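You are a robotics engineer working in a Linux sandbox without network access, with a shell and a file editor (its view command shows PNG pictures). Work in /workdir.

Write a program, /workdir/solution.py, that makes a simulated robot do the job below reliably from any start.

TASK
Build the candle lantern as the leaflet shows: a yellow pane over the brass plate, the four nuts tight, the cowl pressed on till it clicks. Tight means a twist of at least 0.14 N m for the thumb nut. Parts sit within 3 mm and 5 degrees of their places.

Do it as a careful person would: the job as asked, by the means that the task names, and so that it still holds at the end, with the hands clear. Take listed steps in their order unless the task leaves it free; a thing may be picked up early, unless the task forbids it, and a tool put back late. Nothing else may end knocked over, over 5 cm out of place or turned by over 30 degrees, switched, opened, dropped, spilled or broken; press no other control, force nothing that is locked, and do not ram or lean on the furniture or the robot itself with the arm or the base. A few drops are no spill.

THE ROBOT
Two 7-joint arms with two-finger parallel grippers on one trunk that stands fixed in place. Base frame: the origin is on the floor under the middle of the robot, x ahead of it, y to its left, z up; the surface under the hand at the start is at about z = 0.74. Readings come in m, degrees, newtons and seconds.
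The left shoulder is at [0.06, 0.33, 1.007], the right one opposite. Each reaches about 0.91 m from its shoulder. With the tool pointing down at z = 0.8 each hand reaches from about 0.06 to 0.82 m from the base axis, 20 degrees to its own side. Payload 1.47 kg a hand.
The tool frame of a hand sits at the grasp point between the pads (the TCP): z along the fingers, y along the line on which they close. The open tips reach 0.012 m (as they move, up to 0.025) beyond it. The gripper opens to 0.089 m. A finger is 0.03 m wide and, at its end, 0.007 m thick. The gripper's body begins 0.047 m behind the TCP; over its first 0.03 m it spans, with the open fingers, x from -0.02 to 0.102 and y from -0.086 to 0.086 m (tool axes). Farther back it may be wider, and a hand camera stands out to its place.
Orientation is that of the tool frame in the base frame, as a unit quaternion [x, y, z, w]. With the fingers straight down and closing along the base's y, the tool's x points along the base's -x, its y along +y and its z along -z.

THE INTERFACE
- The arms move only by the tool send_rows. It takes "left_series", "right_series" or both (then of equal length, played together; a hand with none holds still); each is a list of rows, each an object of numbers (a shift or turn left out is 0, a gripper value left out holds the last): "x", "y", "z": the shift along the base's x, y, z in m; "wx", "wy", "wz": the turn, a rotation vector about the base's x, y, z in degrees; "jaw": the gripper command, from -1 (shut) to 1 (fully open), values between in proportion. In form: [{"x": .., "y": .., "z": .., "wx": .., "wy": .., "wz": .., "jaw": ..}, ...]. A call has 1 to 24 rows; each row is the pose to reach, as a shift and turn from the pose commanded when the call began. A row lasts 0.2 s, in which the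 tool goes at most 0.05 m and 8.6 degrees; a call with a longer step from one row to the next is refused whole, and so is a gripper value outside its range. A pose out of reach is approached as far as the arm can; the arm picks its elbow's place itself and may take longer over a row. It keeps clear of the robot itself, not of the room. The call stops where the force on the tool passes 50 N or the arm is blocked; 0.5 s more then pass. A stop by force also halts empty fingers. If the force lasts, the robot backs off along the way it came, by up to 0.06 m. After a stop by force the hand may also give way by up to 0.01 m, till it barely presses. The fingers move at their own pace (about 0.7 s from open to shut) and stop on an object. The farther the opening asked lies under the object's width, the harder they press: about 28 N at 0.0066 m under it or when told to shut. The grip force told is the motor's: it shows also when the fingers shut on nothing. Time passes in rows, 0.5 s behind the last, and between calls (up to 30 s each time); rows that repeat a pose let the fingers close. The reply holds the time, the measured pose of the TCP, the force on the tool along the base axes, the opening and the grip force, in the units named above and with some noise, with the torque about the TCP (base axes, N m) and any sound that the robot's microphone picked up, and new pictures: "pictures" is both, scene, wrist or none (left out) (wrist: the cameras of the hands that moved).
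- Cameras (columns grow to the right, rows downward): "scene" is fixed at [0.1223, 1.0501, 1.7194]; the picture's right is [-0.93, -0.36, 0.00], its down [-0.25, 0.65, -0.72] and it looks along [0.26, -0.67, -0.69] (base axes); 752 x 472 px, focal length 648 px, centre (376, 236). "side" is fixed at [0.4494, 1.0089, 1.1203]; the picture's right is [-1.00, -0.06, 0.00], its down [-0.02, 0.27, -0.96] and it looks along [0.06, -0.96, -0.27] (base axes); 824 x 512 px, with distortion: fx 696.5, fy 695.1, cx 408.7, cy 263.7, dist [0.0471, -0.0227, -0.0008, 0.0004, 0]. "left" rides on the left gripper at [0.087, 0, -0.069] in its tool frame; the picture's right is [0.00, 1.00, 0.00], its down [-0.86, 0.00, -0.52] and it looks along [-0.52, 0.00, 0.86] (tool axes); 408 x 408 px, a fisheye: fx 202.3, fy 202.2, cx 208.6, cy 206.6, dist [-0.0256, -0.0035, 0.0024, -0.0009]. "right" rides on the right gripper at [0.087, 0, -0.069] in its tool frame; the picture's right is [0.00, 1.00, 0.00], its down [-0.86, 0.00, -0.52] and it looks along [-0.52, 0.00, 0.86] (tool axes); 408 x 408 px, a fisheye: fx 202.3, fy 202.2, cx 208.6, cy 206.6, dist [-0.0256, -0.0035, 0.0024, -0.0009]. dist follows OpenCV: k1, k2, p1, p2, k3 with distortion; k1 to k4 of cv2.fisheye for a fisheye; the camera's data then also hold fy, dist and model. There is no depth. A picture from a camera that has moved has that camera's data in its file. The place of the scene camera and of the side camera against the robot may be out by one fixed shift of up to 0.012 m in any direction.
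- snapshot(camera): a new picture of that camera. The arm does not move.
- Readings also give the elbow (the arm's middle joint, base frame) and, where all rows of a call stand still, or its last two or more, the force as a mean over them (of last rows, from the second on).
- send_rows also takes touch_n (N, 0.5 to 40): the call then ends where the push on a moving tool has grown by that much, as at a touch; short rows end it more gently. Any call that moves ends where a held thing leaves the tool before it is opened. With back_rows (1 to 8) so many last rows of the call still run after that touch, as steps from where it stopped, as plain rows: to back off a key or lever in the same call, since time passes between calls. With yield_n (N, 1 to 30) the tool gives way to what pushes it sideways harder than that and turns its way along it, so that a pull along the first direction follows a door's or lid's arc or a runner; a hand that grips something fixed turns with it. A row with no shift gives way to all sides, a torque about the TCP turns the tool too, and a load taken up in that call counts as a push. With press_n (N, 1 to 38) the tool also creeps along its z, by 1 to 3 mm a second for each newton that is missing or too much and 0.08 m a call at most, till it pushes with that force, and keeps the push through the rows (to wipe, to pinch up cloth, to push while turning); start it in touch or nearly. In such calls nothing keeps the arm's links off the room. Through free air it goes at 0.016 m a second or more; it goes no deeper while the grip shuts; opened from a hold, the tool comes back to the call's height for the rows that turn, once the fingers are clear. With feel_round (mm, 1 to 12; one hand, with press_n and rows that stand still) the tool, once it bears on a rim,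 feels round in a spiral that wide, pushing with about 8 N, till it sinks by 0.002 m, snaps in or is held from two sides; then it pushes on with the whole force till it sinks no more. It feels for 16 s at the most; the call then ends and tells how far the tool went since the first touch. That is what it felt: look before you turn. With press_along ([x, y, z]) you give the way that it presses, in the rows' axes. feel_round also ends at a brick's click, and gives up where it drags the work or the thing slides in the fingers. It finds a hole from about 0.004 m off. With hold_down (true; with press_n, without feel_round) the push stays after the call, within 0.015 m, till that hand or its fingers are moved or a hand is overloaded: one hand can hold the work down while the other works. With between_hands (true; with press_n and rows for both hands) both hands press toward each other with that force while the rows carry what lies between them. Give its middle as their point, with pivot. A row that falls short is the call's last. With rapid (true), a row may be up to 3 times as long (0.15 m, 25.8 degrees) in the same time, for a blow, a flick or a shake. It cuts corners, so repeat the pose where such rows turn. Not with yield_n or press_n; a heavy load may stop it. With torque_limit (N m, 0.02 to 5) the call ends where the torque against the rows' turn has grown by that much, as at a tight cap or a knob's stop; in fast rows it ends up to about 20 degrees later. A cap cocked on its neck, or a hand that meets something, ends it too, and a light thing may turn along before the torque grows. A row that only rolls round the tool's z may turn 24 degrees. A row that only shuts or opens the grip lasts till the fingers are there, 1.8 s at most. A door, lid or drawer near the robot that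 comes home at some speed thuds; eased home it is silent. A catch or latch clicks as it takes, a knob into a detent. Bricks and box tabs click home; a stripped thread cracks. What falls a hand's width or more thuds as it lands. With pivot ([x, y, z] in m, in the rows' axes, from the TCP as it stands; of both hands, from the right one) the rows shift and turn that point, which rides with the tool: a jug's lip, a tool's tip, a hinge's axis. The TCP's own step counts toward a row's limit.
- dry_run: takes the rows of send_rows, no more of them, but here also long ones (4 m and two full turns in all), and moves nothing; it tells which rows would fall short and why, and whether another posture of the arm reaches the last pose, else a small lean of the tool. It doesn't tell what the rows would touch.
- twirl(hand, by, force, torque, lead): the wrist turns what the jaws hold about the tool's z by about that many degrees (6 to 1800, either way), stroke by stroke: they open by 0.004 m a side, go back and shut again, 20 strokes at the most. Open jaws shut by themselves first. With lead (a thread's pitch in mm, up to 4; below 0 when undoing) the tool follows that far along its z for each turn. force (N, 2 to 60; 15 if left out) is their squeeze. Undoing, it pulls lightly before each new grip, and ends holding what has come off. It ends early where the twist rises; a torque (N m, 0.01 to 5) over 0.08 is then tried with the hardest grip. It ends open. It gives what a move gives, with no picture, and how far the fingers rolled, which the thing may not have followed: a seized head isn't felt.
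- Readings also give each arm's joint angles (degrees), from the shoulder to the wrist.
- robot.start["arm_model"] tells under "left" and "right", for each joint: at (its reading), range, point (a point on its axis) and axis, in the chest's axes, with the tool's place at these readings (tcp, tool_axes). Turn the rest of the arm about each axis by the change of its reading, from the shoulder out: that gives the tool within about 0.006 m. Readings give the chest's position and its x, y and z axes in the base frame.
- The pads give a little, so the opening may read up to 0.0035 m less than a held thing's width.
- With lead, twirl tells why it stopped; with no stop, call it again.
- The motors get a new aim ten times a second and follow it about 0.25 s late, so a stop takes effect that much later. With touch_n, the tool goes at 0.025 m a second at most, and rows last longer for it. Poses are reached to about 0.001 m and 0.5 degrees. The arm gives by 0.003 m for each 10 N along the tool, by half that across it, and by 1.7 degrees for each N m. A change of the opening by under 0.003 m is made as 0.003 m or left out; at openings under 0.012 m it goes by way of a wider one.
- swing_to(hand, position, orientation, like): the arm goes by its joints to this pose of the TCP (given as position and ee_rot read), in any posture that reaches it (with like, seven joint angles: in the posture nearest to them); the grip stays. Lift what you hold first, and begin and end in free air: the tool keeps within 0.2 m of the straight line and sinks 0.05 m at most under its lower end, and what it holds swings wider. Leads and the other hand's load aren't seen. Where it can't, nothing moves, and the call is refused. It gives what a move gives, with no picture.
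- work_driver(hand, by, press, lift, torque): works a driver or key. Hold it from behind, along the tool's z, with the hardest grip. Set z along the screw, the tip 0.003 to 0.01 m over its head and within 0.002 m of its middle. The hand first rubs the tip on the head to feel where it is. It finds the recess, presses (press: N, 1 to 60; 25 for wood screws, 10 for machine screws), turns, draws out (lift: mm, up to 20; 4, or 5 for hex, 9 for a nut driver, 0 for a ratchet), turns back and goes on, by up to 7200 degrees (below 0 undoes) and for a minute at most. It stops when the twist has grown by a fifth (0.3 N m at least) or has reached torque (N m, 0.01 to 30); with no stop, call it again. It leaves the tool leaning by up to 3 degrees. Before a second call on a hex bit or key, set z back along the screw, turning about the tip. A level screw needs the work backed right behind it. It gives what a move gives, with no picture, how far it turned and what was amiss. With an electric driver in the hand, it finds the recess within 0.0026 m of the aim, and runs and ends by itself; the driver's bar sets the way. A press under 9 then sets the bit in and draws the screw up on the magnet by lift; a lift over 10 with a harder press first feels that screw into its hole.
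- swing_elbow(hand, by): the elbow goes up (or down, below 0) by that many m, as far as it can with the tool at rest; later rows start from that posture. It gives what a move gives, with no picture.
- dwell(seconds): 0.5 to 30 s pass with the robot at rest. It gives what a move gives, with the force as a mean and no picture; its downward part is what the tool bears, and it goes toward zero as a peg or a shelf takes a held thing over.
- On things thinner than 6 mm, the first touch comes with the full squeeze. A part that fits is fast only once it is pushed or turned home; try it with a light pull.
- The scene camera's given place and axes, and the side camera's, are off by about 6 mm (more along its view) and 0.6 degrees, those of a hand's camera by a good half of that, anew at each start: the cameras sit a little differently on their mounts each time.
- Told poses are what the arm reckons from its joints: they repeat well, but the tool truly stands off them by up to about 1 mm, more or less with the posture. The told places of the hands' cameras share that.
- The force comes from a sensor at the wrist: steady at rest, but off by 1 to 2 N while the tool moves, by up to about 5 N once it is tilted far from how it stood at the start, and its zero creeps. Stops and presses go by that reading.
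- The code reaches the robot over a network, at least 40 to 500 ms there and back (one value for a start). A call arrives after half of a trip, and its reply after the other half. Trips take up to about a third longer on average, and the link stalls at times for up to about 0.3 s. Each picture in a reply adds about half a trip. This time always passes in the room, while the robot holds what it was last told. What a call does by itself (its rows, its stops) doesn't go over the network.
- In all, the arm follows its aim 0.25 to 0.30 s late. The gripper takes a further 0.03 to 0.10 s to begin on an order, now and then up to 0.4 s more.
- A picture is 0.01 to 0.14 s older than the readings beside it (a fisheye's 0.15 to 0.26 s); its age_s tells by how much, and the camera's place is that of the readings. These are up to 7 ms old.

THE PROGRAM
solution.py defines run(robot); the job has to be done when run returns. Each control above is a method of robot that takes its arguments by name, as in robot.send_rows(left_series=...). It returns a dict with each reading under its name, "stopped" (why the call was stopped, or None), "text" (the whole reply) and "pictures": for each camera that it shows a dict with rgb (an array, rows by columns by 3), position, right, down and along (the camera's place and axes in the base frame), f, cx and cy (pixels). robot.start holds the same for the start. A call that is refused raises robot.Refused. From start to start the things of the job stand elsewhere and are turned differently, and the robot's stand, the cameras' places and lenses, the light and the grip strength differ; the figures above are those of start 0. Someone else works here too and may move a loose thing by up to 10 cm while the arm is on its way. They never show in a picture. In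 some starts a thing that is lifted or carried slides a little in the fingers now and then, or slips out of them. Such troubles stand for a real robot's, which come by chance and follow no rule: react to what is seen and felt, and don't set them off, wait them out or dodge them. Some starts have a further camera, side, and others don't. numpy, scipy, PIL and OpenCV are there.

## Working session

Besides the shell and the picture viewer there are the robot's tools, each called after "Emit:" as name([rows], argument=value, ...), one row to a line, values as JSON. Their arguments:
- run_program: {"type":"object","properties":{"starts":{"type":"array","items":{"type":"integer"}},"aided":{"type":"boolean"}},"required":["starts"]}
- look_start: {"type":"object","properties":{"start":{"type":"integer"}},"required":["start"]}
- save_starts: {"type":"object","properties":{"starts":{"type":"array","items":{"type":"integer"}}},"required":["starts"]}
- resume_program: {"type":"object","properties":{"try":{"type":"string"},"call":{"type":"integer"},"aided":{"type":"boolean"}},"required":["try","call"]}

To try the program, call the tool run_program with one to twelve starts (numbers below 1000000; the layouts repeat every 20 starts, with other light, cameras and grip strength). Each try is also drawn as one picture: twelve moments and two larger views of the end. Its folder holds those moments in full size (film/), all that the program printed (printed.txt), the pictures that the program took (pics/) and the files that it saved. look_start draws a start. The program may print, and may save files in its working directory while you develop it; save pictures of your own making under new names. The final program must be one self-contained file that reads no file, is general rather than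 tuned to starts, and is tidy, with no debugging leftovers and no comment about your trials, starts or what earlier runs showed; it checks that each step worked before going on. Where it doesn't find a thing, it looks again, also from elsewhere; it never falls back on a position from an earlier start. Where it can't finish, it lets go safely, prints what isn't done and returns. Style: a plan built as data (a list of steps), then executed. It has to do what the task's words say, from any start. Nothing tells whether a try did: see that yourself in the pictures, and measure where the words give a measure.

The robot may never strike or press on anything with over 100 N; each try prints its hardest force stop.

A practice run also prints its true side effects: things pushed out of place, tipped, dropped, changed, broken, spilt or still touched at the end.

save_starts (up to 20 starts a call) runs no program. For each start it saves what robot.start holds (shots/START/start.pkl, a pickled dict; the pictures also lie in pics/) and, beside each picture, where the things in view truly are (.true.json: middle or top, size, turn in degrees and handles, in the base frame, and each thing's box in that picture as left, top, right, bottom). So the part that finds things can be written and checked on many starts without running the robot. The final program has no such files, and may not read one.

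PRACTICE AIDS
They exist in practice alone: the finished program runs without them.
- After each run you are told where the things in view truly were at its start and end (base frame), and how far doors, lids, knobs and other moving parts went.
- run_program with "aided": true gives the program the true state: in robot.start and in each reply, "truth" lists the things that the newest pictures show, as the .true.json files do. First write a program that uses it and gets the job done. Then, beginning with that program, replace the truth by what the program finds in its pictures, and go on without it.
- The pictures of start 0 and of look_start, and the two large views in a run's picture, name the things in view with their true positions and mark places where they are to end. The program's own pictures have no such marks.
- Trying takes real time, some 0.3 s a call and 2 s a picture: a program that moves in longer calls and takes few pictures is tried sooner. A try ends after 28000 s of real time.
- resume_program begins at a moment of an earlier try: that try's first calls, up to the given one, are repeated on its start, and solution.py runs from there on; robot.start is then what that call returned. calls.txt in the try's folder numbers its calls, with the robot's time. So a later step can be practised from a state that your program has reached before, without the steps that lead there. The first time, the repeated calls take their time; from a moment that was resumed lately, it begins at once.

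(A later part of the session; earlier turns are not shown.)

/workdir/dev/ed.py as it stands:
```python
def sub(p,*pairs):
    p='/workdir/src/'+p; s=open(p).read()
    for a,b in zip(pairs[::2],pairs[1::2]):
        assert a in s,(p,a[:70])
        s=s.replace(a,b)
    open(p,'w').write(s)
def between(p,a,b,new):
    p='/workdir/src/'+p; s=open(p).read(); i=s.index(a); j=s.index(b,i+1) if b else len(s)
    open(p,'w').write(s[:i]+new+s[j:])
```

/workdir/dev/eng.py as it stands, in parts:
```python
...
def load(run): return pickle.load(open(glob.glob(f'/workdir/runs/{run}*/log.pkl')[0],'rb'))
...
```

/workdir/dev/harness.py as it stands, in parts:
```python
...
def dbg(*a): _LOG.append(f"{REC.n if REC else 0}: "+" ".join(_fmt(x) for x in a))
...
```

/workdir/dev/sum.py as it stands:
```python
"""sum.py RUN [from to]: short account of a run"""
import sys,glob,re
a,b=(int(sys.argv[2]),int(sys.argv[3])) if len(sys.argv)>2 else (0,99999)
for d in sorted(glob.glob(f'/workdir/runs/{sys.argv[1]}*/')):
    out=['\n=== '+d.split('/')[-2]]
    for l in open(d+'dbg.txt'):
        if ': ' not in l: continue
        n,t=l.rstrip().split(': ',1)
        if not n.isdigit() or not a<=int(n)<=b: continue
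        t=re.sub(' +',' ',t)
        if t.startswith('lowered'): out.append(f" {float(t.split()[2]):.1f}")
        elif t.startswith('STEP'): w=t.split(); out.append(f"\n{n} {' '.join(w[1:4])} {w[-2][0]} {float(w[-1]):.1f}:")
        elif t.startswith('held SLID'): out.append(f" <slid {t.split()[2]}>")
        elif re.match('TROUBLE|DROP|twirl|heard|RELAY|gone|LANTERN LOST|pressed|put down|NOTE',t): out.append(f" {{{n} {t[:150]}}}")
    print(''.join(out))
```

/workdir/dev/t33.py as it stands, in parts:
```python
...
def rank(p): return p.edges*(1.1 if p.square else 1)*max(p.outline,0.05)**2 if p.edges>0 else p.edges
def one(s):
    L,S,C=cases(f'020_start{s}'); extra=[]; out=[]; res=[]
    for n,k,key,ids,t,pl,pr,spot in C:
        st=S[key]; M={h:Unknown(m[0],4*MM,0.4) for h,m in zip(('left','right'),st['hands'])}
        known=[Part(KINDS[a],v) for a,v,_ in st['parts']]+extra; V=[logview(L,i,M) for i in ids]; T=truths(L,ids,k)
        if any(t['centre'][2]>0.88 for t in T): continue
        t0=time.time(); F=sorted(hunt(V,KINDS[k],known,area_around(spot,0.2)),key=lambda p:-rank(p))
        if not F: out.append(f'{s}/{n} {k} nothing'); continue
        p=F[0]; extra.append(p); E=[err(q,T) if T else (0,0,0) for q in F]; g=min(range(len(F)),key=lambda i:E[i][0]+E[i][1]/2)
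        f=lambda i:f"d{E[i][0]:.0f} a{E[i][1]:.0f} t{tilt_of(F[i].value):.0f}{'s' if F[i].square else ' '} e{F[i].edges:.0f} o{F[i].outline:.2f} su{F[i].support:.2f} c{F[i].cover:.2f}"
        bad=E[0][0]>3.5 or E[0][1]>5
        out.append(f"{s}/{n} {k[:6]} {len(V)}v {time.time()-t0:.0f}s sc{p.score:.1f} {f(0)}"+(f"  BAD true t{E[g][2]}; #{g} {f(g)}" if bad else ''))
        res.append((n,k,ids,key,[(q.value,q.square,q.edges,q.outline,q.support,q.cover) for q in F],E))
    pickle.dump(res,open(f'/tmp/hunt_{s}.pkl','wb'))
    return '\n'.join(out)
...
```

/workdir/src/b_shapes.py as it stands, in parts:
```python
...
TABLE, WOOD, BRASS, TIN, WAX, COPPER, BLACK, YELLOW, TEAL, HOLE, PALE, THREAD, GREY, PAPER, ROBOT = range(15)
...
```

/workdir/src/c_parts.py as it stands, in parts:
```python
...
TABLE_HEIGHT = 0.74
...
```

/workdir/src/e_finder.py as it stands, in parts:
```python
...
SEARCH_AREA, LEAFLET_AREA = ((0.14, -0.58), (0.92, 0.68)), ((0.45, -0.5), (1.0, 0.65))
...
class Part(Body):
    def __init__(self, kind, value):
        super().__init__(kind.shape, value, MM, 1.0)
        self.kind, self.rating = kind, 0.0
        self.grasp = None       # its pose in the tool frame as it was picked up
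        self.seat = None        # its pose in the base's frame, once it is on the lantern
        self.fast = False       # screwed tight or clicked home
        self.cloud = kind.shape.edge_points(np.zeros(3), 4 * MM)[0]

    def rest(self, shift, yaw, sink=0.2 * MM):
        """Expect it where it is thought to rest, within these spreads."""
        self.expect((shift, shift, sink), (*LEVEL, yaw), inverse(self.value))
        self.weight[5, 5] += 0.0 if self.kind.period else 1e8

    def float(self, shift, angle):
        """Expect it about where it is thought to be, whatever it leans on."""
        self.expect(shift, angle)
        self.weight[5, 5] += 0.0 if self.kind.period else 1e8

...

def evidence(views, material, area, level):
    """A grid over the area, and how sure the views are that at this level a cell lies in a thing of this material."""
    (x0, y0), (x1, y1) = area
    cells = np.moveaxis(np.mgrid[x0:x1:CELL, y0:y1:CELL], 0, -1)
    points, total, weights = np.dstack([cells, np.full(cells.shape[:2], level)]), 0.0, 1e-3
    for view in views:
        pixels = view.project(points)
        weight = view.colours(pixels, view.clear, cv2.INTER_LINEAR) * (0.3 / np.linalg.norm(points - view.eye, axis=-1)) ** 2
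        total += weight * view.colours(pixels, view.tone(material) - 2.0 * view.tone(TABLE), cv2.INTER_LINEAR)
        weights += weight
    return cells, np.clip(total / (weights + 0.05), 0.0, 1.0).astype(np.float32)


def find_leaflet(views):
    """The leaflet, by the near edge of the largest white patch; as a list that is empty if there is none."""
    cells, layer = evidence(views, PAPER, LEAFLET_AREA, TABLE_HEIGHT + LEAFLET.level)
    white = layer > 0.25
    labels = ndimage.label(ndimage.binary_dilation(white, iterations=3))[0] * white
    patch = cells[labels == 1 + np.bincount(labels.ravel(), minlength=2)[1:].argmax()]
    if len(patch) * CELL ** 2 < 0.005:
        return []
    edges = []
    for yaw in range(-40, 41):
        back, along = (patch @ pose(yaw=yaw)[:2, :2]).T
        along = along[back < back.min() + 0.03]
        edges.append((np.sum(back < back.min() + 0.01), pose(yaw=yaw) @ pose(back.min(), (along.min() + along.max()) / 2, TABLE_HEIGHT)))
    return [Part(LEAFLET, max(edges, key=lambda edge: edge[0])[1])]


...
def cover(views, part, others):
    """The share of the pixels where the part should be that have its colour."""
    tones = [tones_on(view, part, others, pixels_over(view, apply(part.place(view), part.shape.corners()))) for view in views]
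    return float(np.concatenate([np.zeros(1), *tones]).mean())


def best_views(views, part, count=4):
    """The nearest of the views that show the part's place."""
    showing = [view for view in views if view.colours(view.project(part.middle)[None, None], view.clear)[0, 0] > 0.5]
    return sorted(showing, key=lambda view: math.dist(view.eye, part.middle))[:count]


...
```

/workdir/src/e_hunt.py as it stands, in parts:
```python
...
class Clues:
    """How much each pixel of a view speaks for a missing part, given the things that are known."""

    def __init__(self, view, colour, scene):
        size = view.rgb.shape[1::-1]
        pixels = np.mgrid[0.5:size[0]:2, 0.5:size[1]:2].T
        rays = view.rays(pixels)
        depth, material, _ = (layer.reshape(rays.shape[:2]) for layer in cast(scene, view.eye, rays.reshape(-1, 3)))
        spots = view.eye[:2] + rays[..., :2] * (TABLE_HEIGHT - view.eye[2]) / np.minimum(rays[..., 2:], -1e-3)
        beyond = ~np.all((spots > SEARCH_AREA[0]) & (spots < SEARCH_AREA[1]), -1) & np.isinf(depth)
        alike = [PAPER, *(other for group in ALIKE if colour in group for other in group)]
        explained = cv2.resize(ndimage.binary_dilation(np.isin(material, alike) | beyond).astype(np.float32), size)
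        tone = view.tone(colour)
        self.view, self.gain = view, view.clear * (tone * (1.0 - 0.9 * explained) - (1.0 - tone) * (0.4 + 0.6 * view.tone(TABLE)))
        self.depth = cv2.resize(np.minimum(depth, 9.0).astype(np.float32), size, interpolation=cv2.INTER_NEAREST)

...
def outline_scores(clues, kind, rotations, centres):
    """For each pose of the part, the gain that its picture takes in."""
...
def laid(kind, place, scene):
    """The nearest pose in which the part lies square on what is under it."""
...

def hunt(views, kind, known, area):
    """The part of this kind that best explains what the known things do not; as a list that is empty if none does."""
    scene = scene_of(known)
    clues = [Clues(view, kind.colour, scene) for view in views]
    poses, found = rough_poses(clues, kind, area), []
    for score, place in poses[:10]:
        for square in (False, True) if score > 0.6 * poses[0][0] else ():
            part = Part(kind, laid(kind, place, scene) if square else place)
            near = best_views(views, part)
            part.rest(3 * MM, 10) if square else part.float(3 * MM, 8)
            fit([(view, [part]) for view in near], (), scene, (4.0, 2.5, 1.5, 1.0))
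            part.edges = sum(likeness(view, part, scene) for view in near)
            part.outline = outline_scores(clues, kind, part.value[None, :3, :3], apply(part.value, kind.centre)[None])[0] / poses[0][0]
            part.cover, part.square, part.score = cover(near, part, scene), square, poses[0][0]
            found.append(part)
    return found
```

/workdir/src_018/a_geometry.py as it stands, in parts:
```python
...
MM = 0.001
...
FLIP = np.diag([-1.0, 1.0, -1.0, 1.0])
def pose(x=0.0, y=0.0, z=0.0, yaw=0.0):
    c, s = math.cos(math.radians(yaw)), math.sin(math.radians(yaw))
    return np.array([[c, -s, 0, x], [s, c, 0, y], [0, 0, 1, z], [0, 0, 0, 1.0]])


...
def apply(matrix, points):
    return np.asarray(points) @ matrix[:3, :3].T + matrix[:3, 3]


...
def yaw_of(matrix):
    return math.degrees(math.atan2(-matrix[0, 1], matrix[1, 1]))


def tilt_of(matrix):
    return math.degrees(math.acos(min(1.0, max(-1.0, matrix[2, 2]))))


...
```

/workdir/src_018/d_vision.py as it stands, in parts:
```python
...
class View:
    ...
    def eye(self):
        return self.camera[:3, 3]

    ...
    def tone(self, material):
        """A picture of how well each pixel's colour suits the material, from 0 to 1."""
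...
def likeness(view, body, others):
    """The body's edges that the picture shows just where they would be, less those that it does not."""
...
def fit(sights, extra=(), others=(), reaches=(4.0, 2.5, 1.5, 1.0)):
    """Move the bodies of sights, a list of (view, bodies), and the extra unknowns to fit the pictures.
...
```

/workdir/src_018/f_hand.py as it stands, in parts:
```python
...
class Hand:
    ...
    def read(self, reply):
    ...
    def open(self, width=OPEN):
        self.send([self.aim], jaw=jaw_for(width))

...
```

View /workdir/dev/a.png

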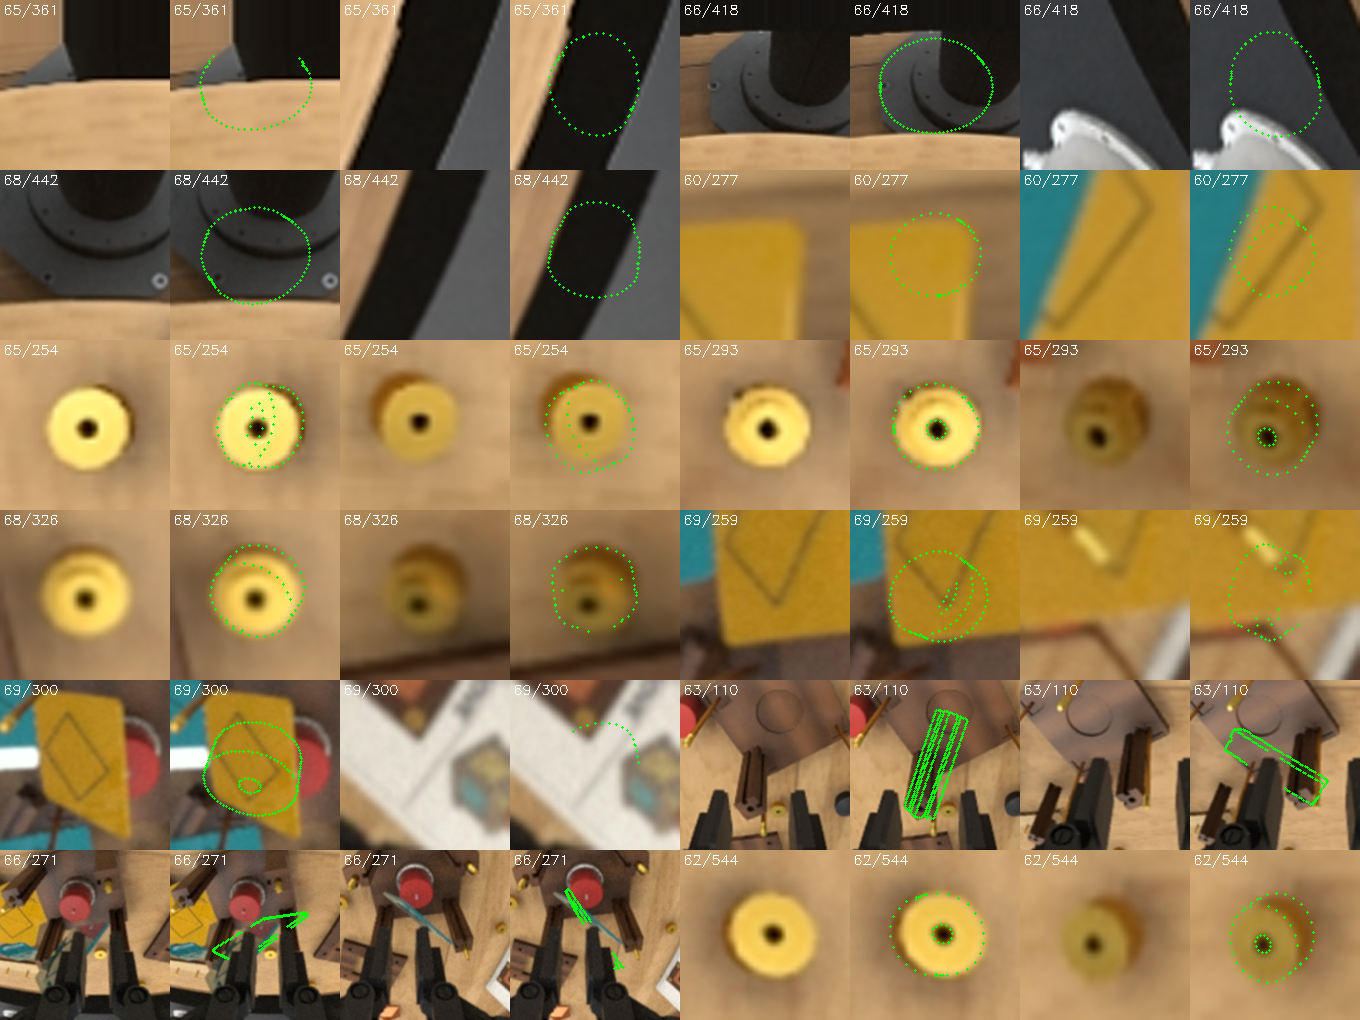

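```bash
cd /workdir && python - <<'E'
exec(open('dev/ed.py').read())
sub('e_finder.py','''def evidence(views, material, area, level):''','''def evidence(views, material, area, level):''',
'''view.tone(material) - 2.0 * view.tone(TABLE), cv2.INTER_LINEAR)''','''view.tone(material) - 2.0 * (material != TABLE) * view.tone(TABLE), cv2.INTER_LINEAR)''',
'''def find_leaflet(views):''','''def find_table(views):
    """The part of the search area that is table: it ends at the table's near edge and at its right edge."""
    cells, layer = evidence(views, TABLE, SEARCH_AREA, TABLE_HEIGHT)
    x, y = cells[:, 0, 0], cells[0, :, 1]
    near = x[np.argmax(layer[:, np.abs(y + 0.05) < 0.35].mean(1) > 0.4)]
    return (near, y[np.argmax(layer[(near < x) & (x < 0.75)].mean(0) > 0.4)]), SEARCH_AREA[1]


def find_leaflet(views):''')
sub('e_hunt.py','def __init__(self, view, colour, scene):','def __init__(self, view, colour, scene, table):',
'(spots > SEARCH_AREA[0]) & (spots < SEARCH_AREA[1])','(spots > table[0]) & (spots < table[1])',
'def hunt(views, kind, known, area):','def hunt(views, kind, known, area, table):','Clues(view, kind.colour, scene)','Clues(view, kind.colour, scene, table)')
between('e_hunt.py','    for score, place in poses[:10]:',None,'''    centre = apply(poses[0][1], kind.centre)
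    starts = [(place, False) for score, place in poses[:8] if score > 0.6 * poses[0][0]]
    starts += [(laid(kind, place, scene), True) for place, _ in starts]
    starts += [(laid(kind, pose(*centre, yaw_of(poses[0][1])) @ flip @ pose(*-kind.centre), scene), True) for flip in (np.eye(4), FLIP)]
    for place, square in starts:
        part = Part(kind, place)
        near = best_views(views, part)
        part.rest(3 * MM, 10) if square else part.float(3 * MM, 8)
        fit([(view, [part]) for view in near], (), scene, (4.0, 2.5, 1.5, 1.0))
        part.edges = sum(likeness(view, part, scene) for view in near)
        part.outline = outline_scores(clues, kind, part.value[None, :3, :3], apply(part.value, kind.centre)[None])[0] / poses[0][0]
        part.cover, part.square, part.score = cover(near, part, scene), square, poses[0][0]
        found.append(part)
    return found
''')
E
sed -i 's/area_around(spot,0.2)),key/area_around(spot,0.2),table),key/; s/    L,S,C=cases(f.020_start{s}.); extra=\[\]; out=\[\]; res=\[\]/&\n    M={h:Unknown(m[0],4*MM,0.4) for h,m in zip(("left","right"),S[1]["hands"])}; table=find_table([logview(L,i,M) for i in range(1,40) if L[i][0]=="snapshot"][:8]); out.append(str(np.round(table[0],3)))/' dev/t33.py
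sed -i 's/        if any(t\[.centre.\]\[2\]>0.88 for t in T): continue/&\n        if ONLY and k not in ONLY: \n            old=[r for r in OLD if r[0]==n]\n            if old: extra.append(Part(KINDS[k],old[0][4][0][0])); res.append(old[0])\n            continue/; s/^def one(s):/import os\nONLY=os.environ.get("ONLY","").split(",") if os.environ.get("ONLY") else None\ndef one(s):\n    OLD=pickle.load(open(f"\/tmp\/hunt_{s}.pkl","rb")) if ONLY else None/' dev/t33.py
ONLY=nut,cowl python dev/t33.py; cat > dev/t35.py <<'E'
exec(open('/workdir/dev/eng.py').read())
for s in (60,62,63,65,66,67,68,69):
    for n,k,ids,key,F,E in pickle.load(open(f'/tmp/hunt_{s}.pkl','rb')):
        if k not in ('nut','cowl'): continue
        out=[]
        for name,sel in (('up',lambda t,q:q and t<1),('inv',lambda t,q:q and t>179),('side',lambda t,q:q and 80<t<100),('free',lambda t,q:not q)):
            G=[f for f in F if sel(tilt_of(f[0]),f[1])]
            if G: f=max(G,key=lambda f:f[4]*f[3]); out.append(f"{name}{tilt_of(f[0]):.0f} e{f[2]:.0f} o{f[3]:.2f} s{f[4]:.2f} c{f[5]:.2f}")
        print(s,n,k,'|'.join(out))
E
python dev/t35.py
```

```text
[ 0.28 -0.51]
60/277 nut 4v 5s sc7.5 d167 a90 t180s e-0 o0.18 su0.26 c0.52  BAD true t90; #2 d164 a0 t90s e-1 o0.08 su0.29 c0.46
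[ 0.23 -0.56]
62/544 nut 4v 5s sc8.1 d5 a132 t132  e9 o0.92 su0.74 c0.88  BAD true t0; #3 d0 a0 t0s e12 o0.73 su0.92 c0.78
62/625 cowl 4v 5s sc30.0 d0 a0 t14  e-4 o0.95 su0.24 c0.96
[ 0.23 -0.58]
63/219 nut 4v 5s sc3.9 d147 a43 t90s e12 o0.88 su0.90 c0.54  BAD true t47; #6 d146 a31 t78  e10 o0.76 su0.61 c0.54
[ 0.23 -0.58]
65/254 nut 4v 5s sc8.2 d0 a0 t0s e12 o0.79 su0.91 c0.76
65/293 nut 4v 5s sc10.4 d1 a0 t180s e11 o0.92 su0.93 c0.77
65/315 nut 4v 5s sc6.2 d1 a0 t90s e11 o0.97 su0.89 c0.66
65/361 cowl 4v 5s sc2.2 d0 a0 t90s e1 o0.46 su0.35 c0.31
[ 0.23 -0.58]
66/418 cowl 4v 5s sc10.9 d0 a0 t158  e16 o0.94 su0.87 c0.80
[ 0.23 -0.58]
67/287 nut 4v 4s sc2.9 d1 a0 t47  e8 o0.77 su0.87 c0.50
67/332 nut 4v 5s sc5.7 d144 a113 t113  e9 o0.89 su0.63 c0.59  BAD true t0; #17 d144 a0 t0s e8 o0.20 su0.55 c0.49
[ 0.28 -0.58]
68/326 nut 4v 5s sc11.4 d2 a180 t0s e14 o0.82 su0.71 c0.88  BAD true t180; #12 d2 a0 t180s e8 o0.90 su0.85 c0.86
68/349 nut 4v 5s sc3.7 d1 a0 t90s e9 o0.95 su0.88 c0.56
68/372 nut 4v 5s sc4.6 d77 a91 t91  e12 o0.93 su0.77 c0.63  BAD true t0; #15 d76 a0 t0s e9 o0.41 su0.48 c0.53
68/442 cowl 4v 5s sc8.8 d0 a0 t123  e12 o0.98 su0.85 c0.82
[ 0.23 -0.56]
69/259 nut 4v 5s sc13.3 d147 a161 t161  e-1 o0.80 su0.24 c0.63  BAD true t0; #8 d128 a0 t0s e-2 o0.31 su0.09 c0.67
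69/300 nut 4v 5s sc30.2 d224 a65 t25  e0 o0.92 su0.26 c0.93  BAD true t90; #8 d157 a0 t90s e-4 o-0.10 su0.06 c0.06
60 277 nut up0 e-2 o0.18 s0.26 c0.53|inv180 e-1 o0.92 s0.28 c0.83|side90 e-1 o0.24 s0.27 c0.51|free167 e-1 o0.92 s0.31 c0.83
62 544 nut up0 e12 o0.73 s0.92 c0.78|inv180 e8 o0.76 s0.62 c0.71|side90 e8 o0.76 s0.50 c0.82|free137 e9 o0.91 s0.79 c0.84
62 625 cowl up0 e-9 o-0.54 s0.05 c0.00|inv180 e-8 o-0.50 s0.11 c0.00|free14 e-4 o0.95 s0.24 c0.96
63 219 nut up0 e9 o0.04 s0.46 c0.46|inv180 e7 o0.03 s0.39 c0.37|side90 e12 o0.88 s0.90 c0.54|free89 e12 o0.88 s0.88 c0.55
65 254 nut up0 e12 o0.79 s0.91 c0.76|inv180 e7 o0.69 s0.65 c0.67|side90 e7 o0.80 s0.54 c0.81|free141 e7 o0.86 s0.67 c0.81
65 293 nut up0 e15 o0.77 s0.71 c0.81|inv180 e11 o0.92 s0.94 c0.77|free175 e11 o0.95 s0.91 c0.77
65 315 nut up0 e9 o0.36 s0.60 c0.55|inv180 e5 o0.90 s0.79 c0.62|side90 e11 o0.97 s0.89 c0.66|free90 e10 o0.96 s0.90 c0.66
65 361 cowl up0 e-0 o0.30 s0.37 c0.34|inv180 e-1 o0.24 s0.22 c0.33|side90 e1 o0.46 s0.35 c0.31|free59 e-1 o0.92 s0.33 c0.38
66 418 cowl up0 e13 o0.86 s0.84 c0.79|inv180 e14 o0.89 s0.82 c0.78|side90 e12 o0.88 s0.42 c0.81|free158 e16 o0.94 s0.87 c0.80
67 287 nut up0 e6 o0.21 s0.59 c0.44|inv180 e3 o0.18 s0.51 c0.43|side90 e4 o0.85 s0.62 c0.50|free47 e8 o0.77 s0.87 c0.50
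67 332 nut up0 e8 o0.20 s0.55 c0.49|inv180 e8 o0.39 s0.45 c0.43|side90 e6 o0.92 s0.57 c0.58|free113 e9 o0.89 s0.63 c0.59
68 326 nut up0 e14 o0.82 s0.71 c0.88|inv180 e8 o0.91 s0.88 c0.86|free142 e10 o0.94 s0.74 c0.88
68 349 nut up0 e7 o0.02 s0.49 c0.44|inv180 e4 o0.25 s0.33 c0.40|side90 e9 o0.95 s0.88 c0.56|free91 e8 o0.94 s0.92 c0.56
68 372 nut up0 e9 o0.41 s0.48 c0.53|inv180 e7 o0.30 s0.47 c0.44|side90 e11 o0.93 s0.79 c0.63|free91 e12 o0.93 s0.77 c0.63
68 442 cowl up0 e7 o0.74 s0.47 c0.74|inv180 e9 o0.81 s0.57 c0.77|side90 e9 o0.86 s0.66 c0.81|free123 e12 o0.98 s0.87 c0.82
69 259 nut up0 e-1 o0.23 s0.25 c0.67|inv180 e-2 o0.36 s0.21 c0.63|side90 e-2 o0.14 s0.18 c0.33|free146 e-3 o0.95 s0.23 c0.64
69 300 nut up0 e-5 o-0.11 s0.06 c0.06|inv180 e-4 o-0.10 s0.09 c0.06|side90 e-4 o-0.10 s0.06 c0.06|free78 e-1 o0.97 s0.32 c0.98
```

```bash
cd /workdir && python - <<'E'
import glob,re,numpy as np,collections
D=collections.defaultdict(list)
for d in sorted(glob.glob('runs/018_*')+glob.glob('runs/020_*')):
    lines=open(d+'/dbg.txt').read().split('\n')
    for i,l in enumerate(lines):
        m=re.search(r'(\d+): confirm \[(.*?) \[.*sup (\S+)/(\d+)\] (\S+) \[(.*)\]',l)
        if m and 'probe' in lines[i+1]:
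            P=[[float(x) for x in q.split()[-4:]] for q in lines[i+1:i+4]]; b=max(P,key=lambda p:p[2])
            D[m.group(2)].append((float(m.group(3)),float(m.group(5)),b[1],b[2],P[0][1],d[-2:]+'/'+m.group(1)))
for k,v in D.items():
    a=np.array([x[:5] for x in v]); print(k,len(v),'sup',np.percentile(a[:,0],[0,5,25,50]).round(2),'share',np.percentile(a[:,1],[0,5,50]).round(2),'dz',np.percentile(a[:,2],[0,5,50,95,100]).round(1),'dz0',np.percentile(a[:,4],[0,5,95,100]).round(1))
    print('    ',[(x[5],x[0],round(x[2],1),round(x[3],2)) for x in v if x[0]<0.55 or abs(x[2])>1.5][:9])
L=__import__('pickle').load(open('runs/018_start53/log.pkl','rb')); print(L[0][2]['arm_model']['left']['range'])
E
```

```text
dish 17 sup [0.78 0.81 0.91 0.97] share [0.98 0.99 1.  ] dz [-0.2 -0.   0.4  1.4  1.4] dz0 [-0.3 -0.2  1.4  1.4]
     []
candle 17 sup [0.82 0.84 0.9  0.95] share [0.95 0.96 0.97] dz [-1.6 -1.5 -0.5  1.   1.4] dz0 [-1.6 -1.5  0.5  0.8]
     [('69/71', 1.0, -1.6, 1.0)]
post 56 sup [0.61 0.76 0.89 0.94] share [0.84 0.85 0.92] dz [-1.  -0.8 -0.1  0.7  1.4] dz0 [-1.  -0.8  0.4  0.7]
     []
yellow pane 26 sup [0.41 0.85 0.9  0.94] share [0.55 0.66 0.86] dz [-0.4 -0.2  0.7  4.8  5. ] dz0 [-0.4 -0.3  1.2  2.7]
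     [('53/226', 0.94, 4.9, 0.98), ('55/199', 0.94, 5.0, 0.96), ('56/194', 0.93, 4.4, 0.95), ('59/312', 0.94, 4.0, 0.96), ('61/349', 0.41, 4.3, 0.48), ('61/372', 0.96, 4.0, 0.98), ('68/213', 0.86, 1.6, 0.89), ('68/233', 0.88, 4.4, 0.89)]
teal pane 22 sup [0.61 0.63 0.79 0.9 ] share [0.33 0.35 0.52] dz [-0.6  0.   0.6  4.6  4.8] dz0 [-0.6 -0.3  1.4  1.8]
     [('53/283', 0.65, 2.1, 0.7), ('53/304', 0.69, 4.8, 0.72), ('56/238', 0.91, 4.2, 0.96), ('61/418', 0.98, 4.3, 0.99), ('62/439', 0.61, 1.8, 0.64), ('64/310', 0.92, 3.8, 0.96), ('68/259', 0.9, 4.6, 0.96)]
frame 8 sup [0.85 0.85 0.89 0.94] share [0.85 0.87 0.93] dz [-0.2 -0.1  0.2  0.7  0.8] dz0 [-0.2 -0.1  0.6  0.8]
     []
nut 91 sup [0.5  0.64 0.74 0.82] share [0.06 0.08 0.75] dz [-0.6 -0.4  0.1  1.3  1.8] dz0 [-0.6 -0.5  1.3  1.8]
     [('53/635', 0.52, -0.0, 0.52), ('64/463', 0.88, 1.8, 0.85), ('64/713', 0.76, 1.5, 0.76), ('64/778', 0.5, 1.1, 0.5)]
hood 7 sup [0.39 0.45 0.59 0.62] share [0.72 0.73 0.86] dz [-1.1 -1.1 -0.3 -0.1 -0.1] dz0 [-1.2 -1.2 -0.1 -0.1]
     [('55/842', 0.39, -0.3, 0.54)]
cowl 7 sup [0.73 0.74 0.78 0.85] share [0.7  0.71 0.78] dz [0.5 0.5 0.6 2.3 2.7] dz0 [-0.1  0.   2.1  2.7]
     [('56/894', 0.76, 1.6, 0.8), ('61/1093', 0.73, 2.7, 0.87)]
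[[-175.0, 175.0], [-116.0, 118.0], [-175.0, 175.0], [-3.0, 181.0], [-175.0, 175.0], [-95.0, 178.0], [-175.0, 175.0]]
```

```bash
cd /workdir && (python dev/sum.py 017; python dev/sum.py 018; python dev/sum.py 020) | grep -E "^[0-9]+ " | sed -E 's/\{[^}]*\}//g' | python -c "
import sys,re,collections
D=collections.defaultdict(list)
for l in sys.stdin:
    k=l.split()[1]; rest=l.split(':',1)[1]; sl='s' if 'slid' in rest else ''; n=len(re.sub('<.*?>','',rest).split())
    if n: D['pane' if k in('yellow','teal') else k].append(str(n)+sl)
for k,v in D.items(): print(k,sorted(collections.Counter(v).items(),key=lambda x:-x[1]))"
```

```text
dish [('1', 28)]
candle [('1', 25), ('1s', 3)]
post [('2', 78), ('3', 12), ('4', 7), ('2s', 2), ('14', 1)]
pane [('1', 59), ('2', 11), ('1s', 6), ('3', 4), ('20s', 3), ('6', 2), ('2s', 1), ('53s', 1), ('32', 1), ('11', 1), ('36s', 1), ('6s', 1)]
frame [('1', 16), ('2s', 1)]
nut [('1', 23), ('2', 19), ('5', 13), ('4', 6), ('1s', 2), ('9', 2), ('12', 1), ('8', 1), ('16', 1)]
hood [('1', 7), ('2', 7), ('5', 1), ('30', 1)]
cowl [('1', 13), ('7', 1), ('8', 1), ('14', 1)]
```

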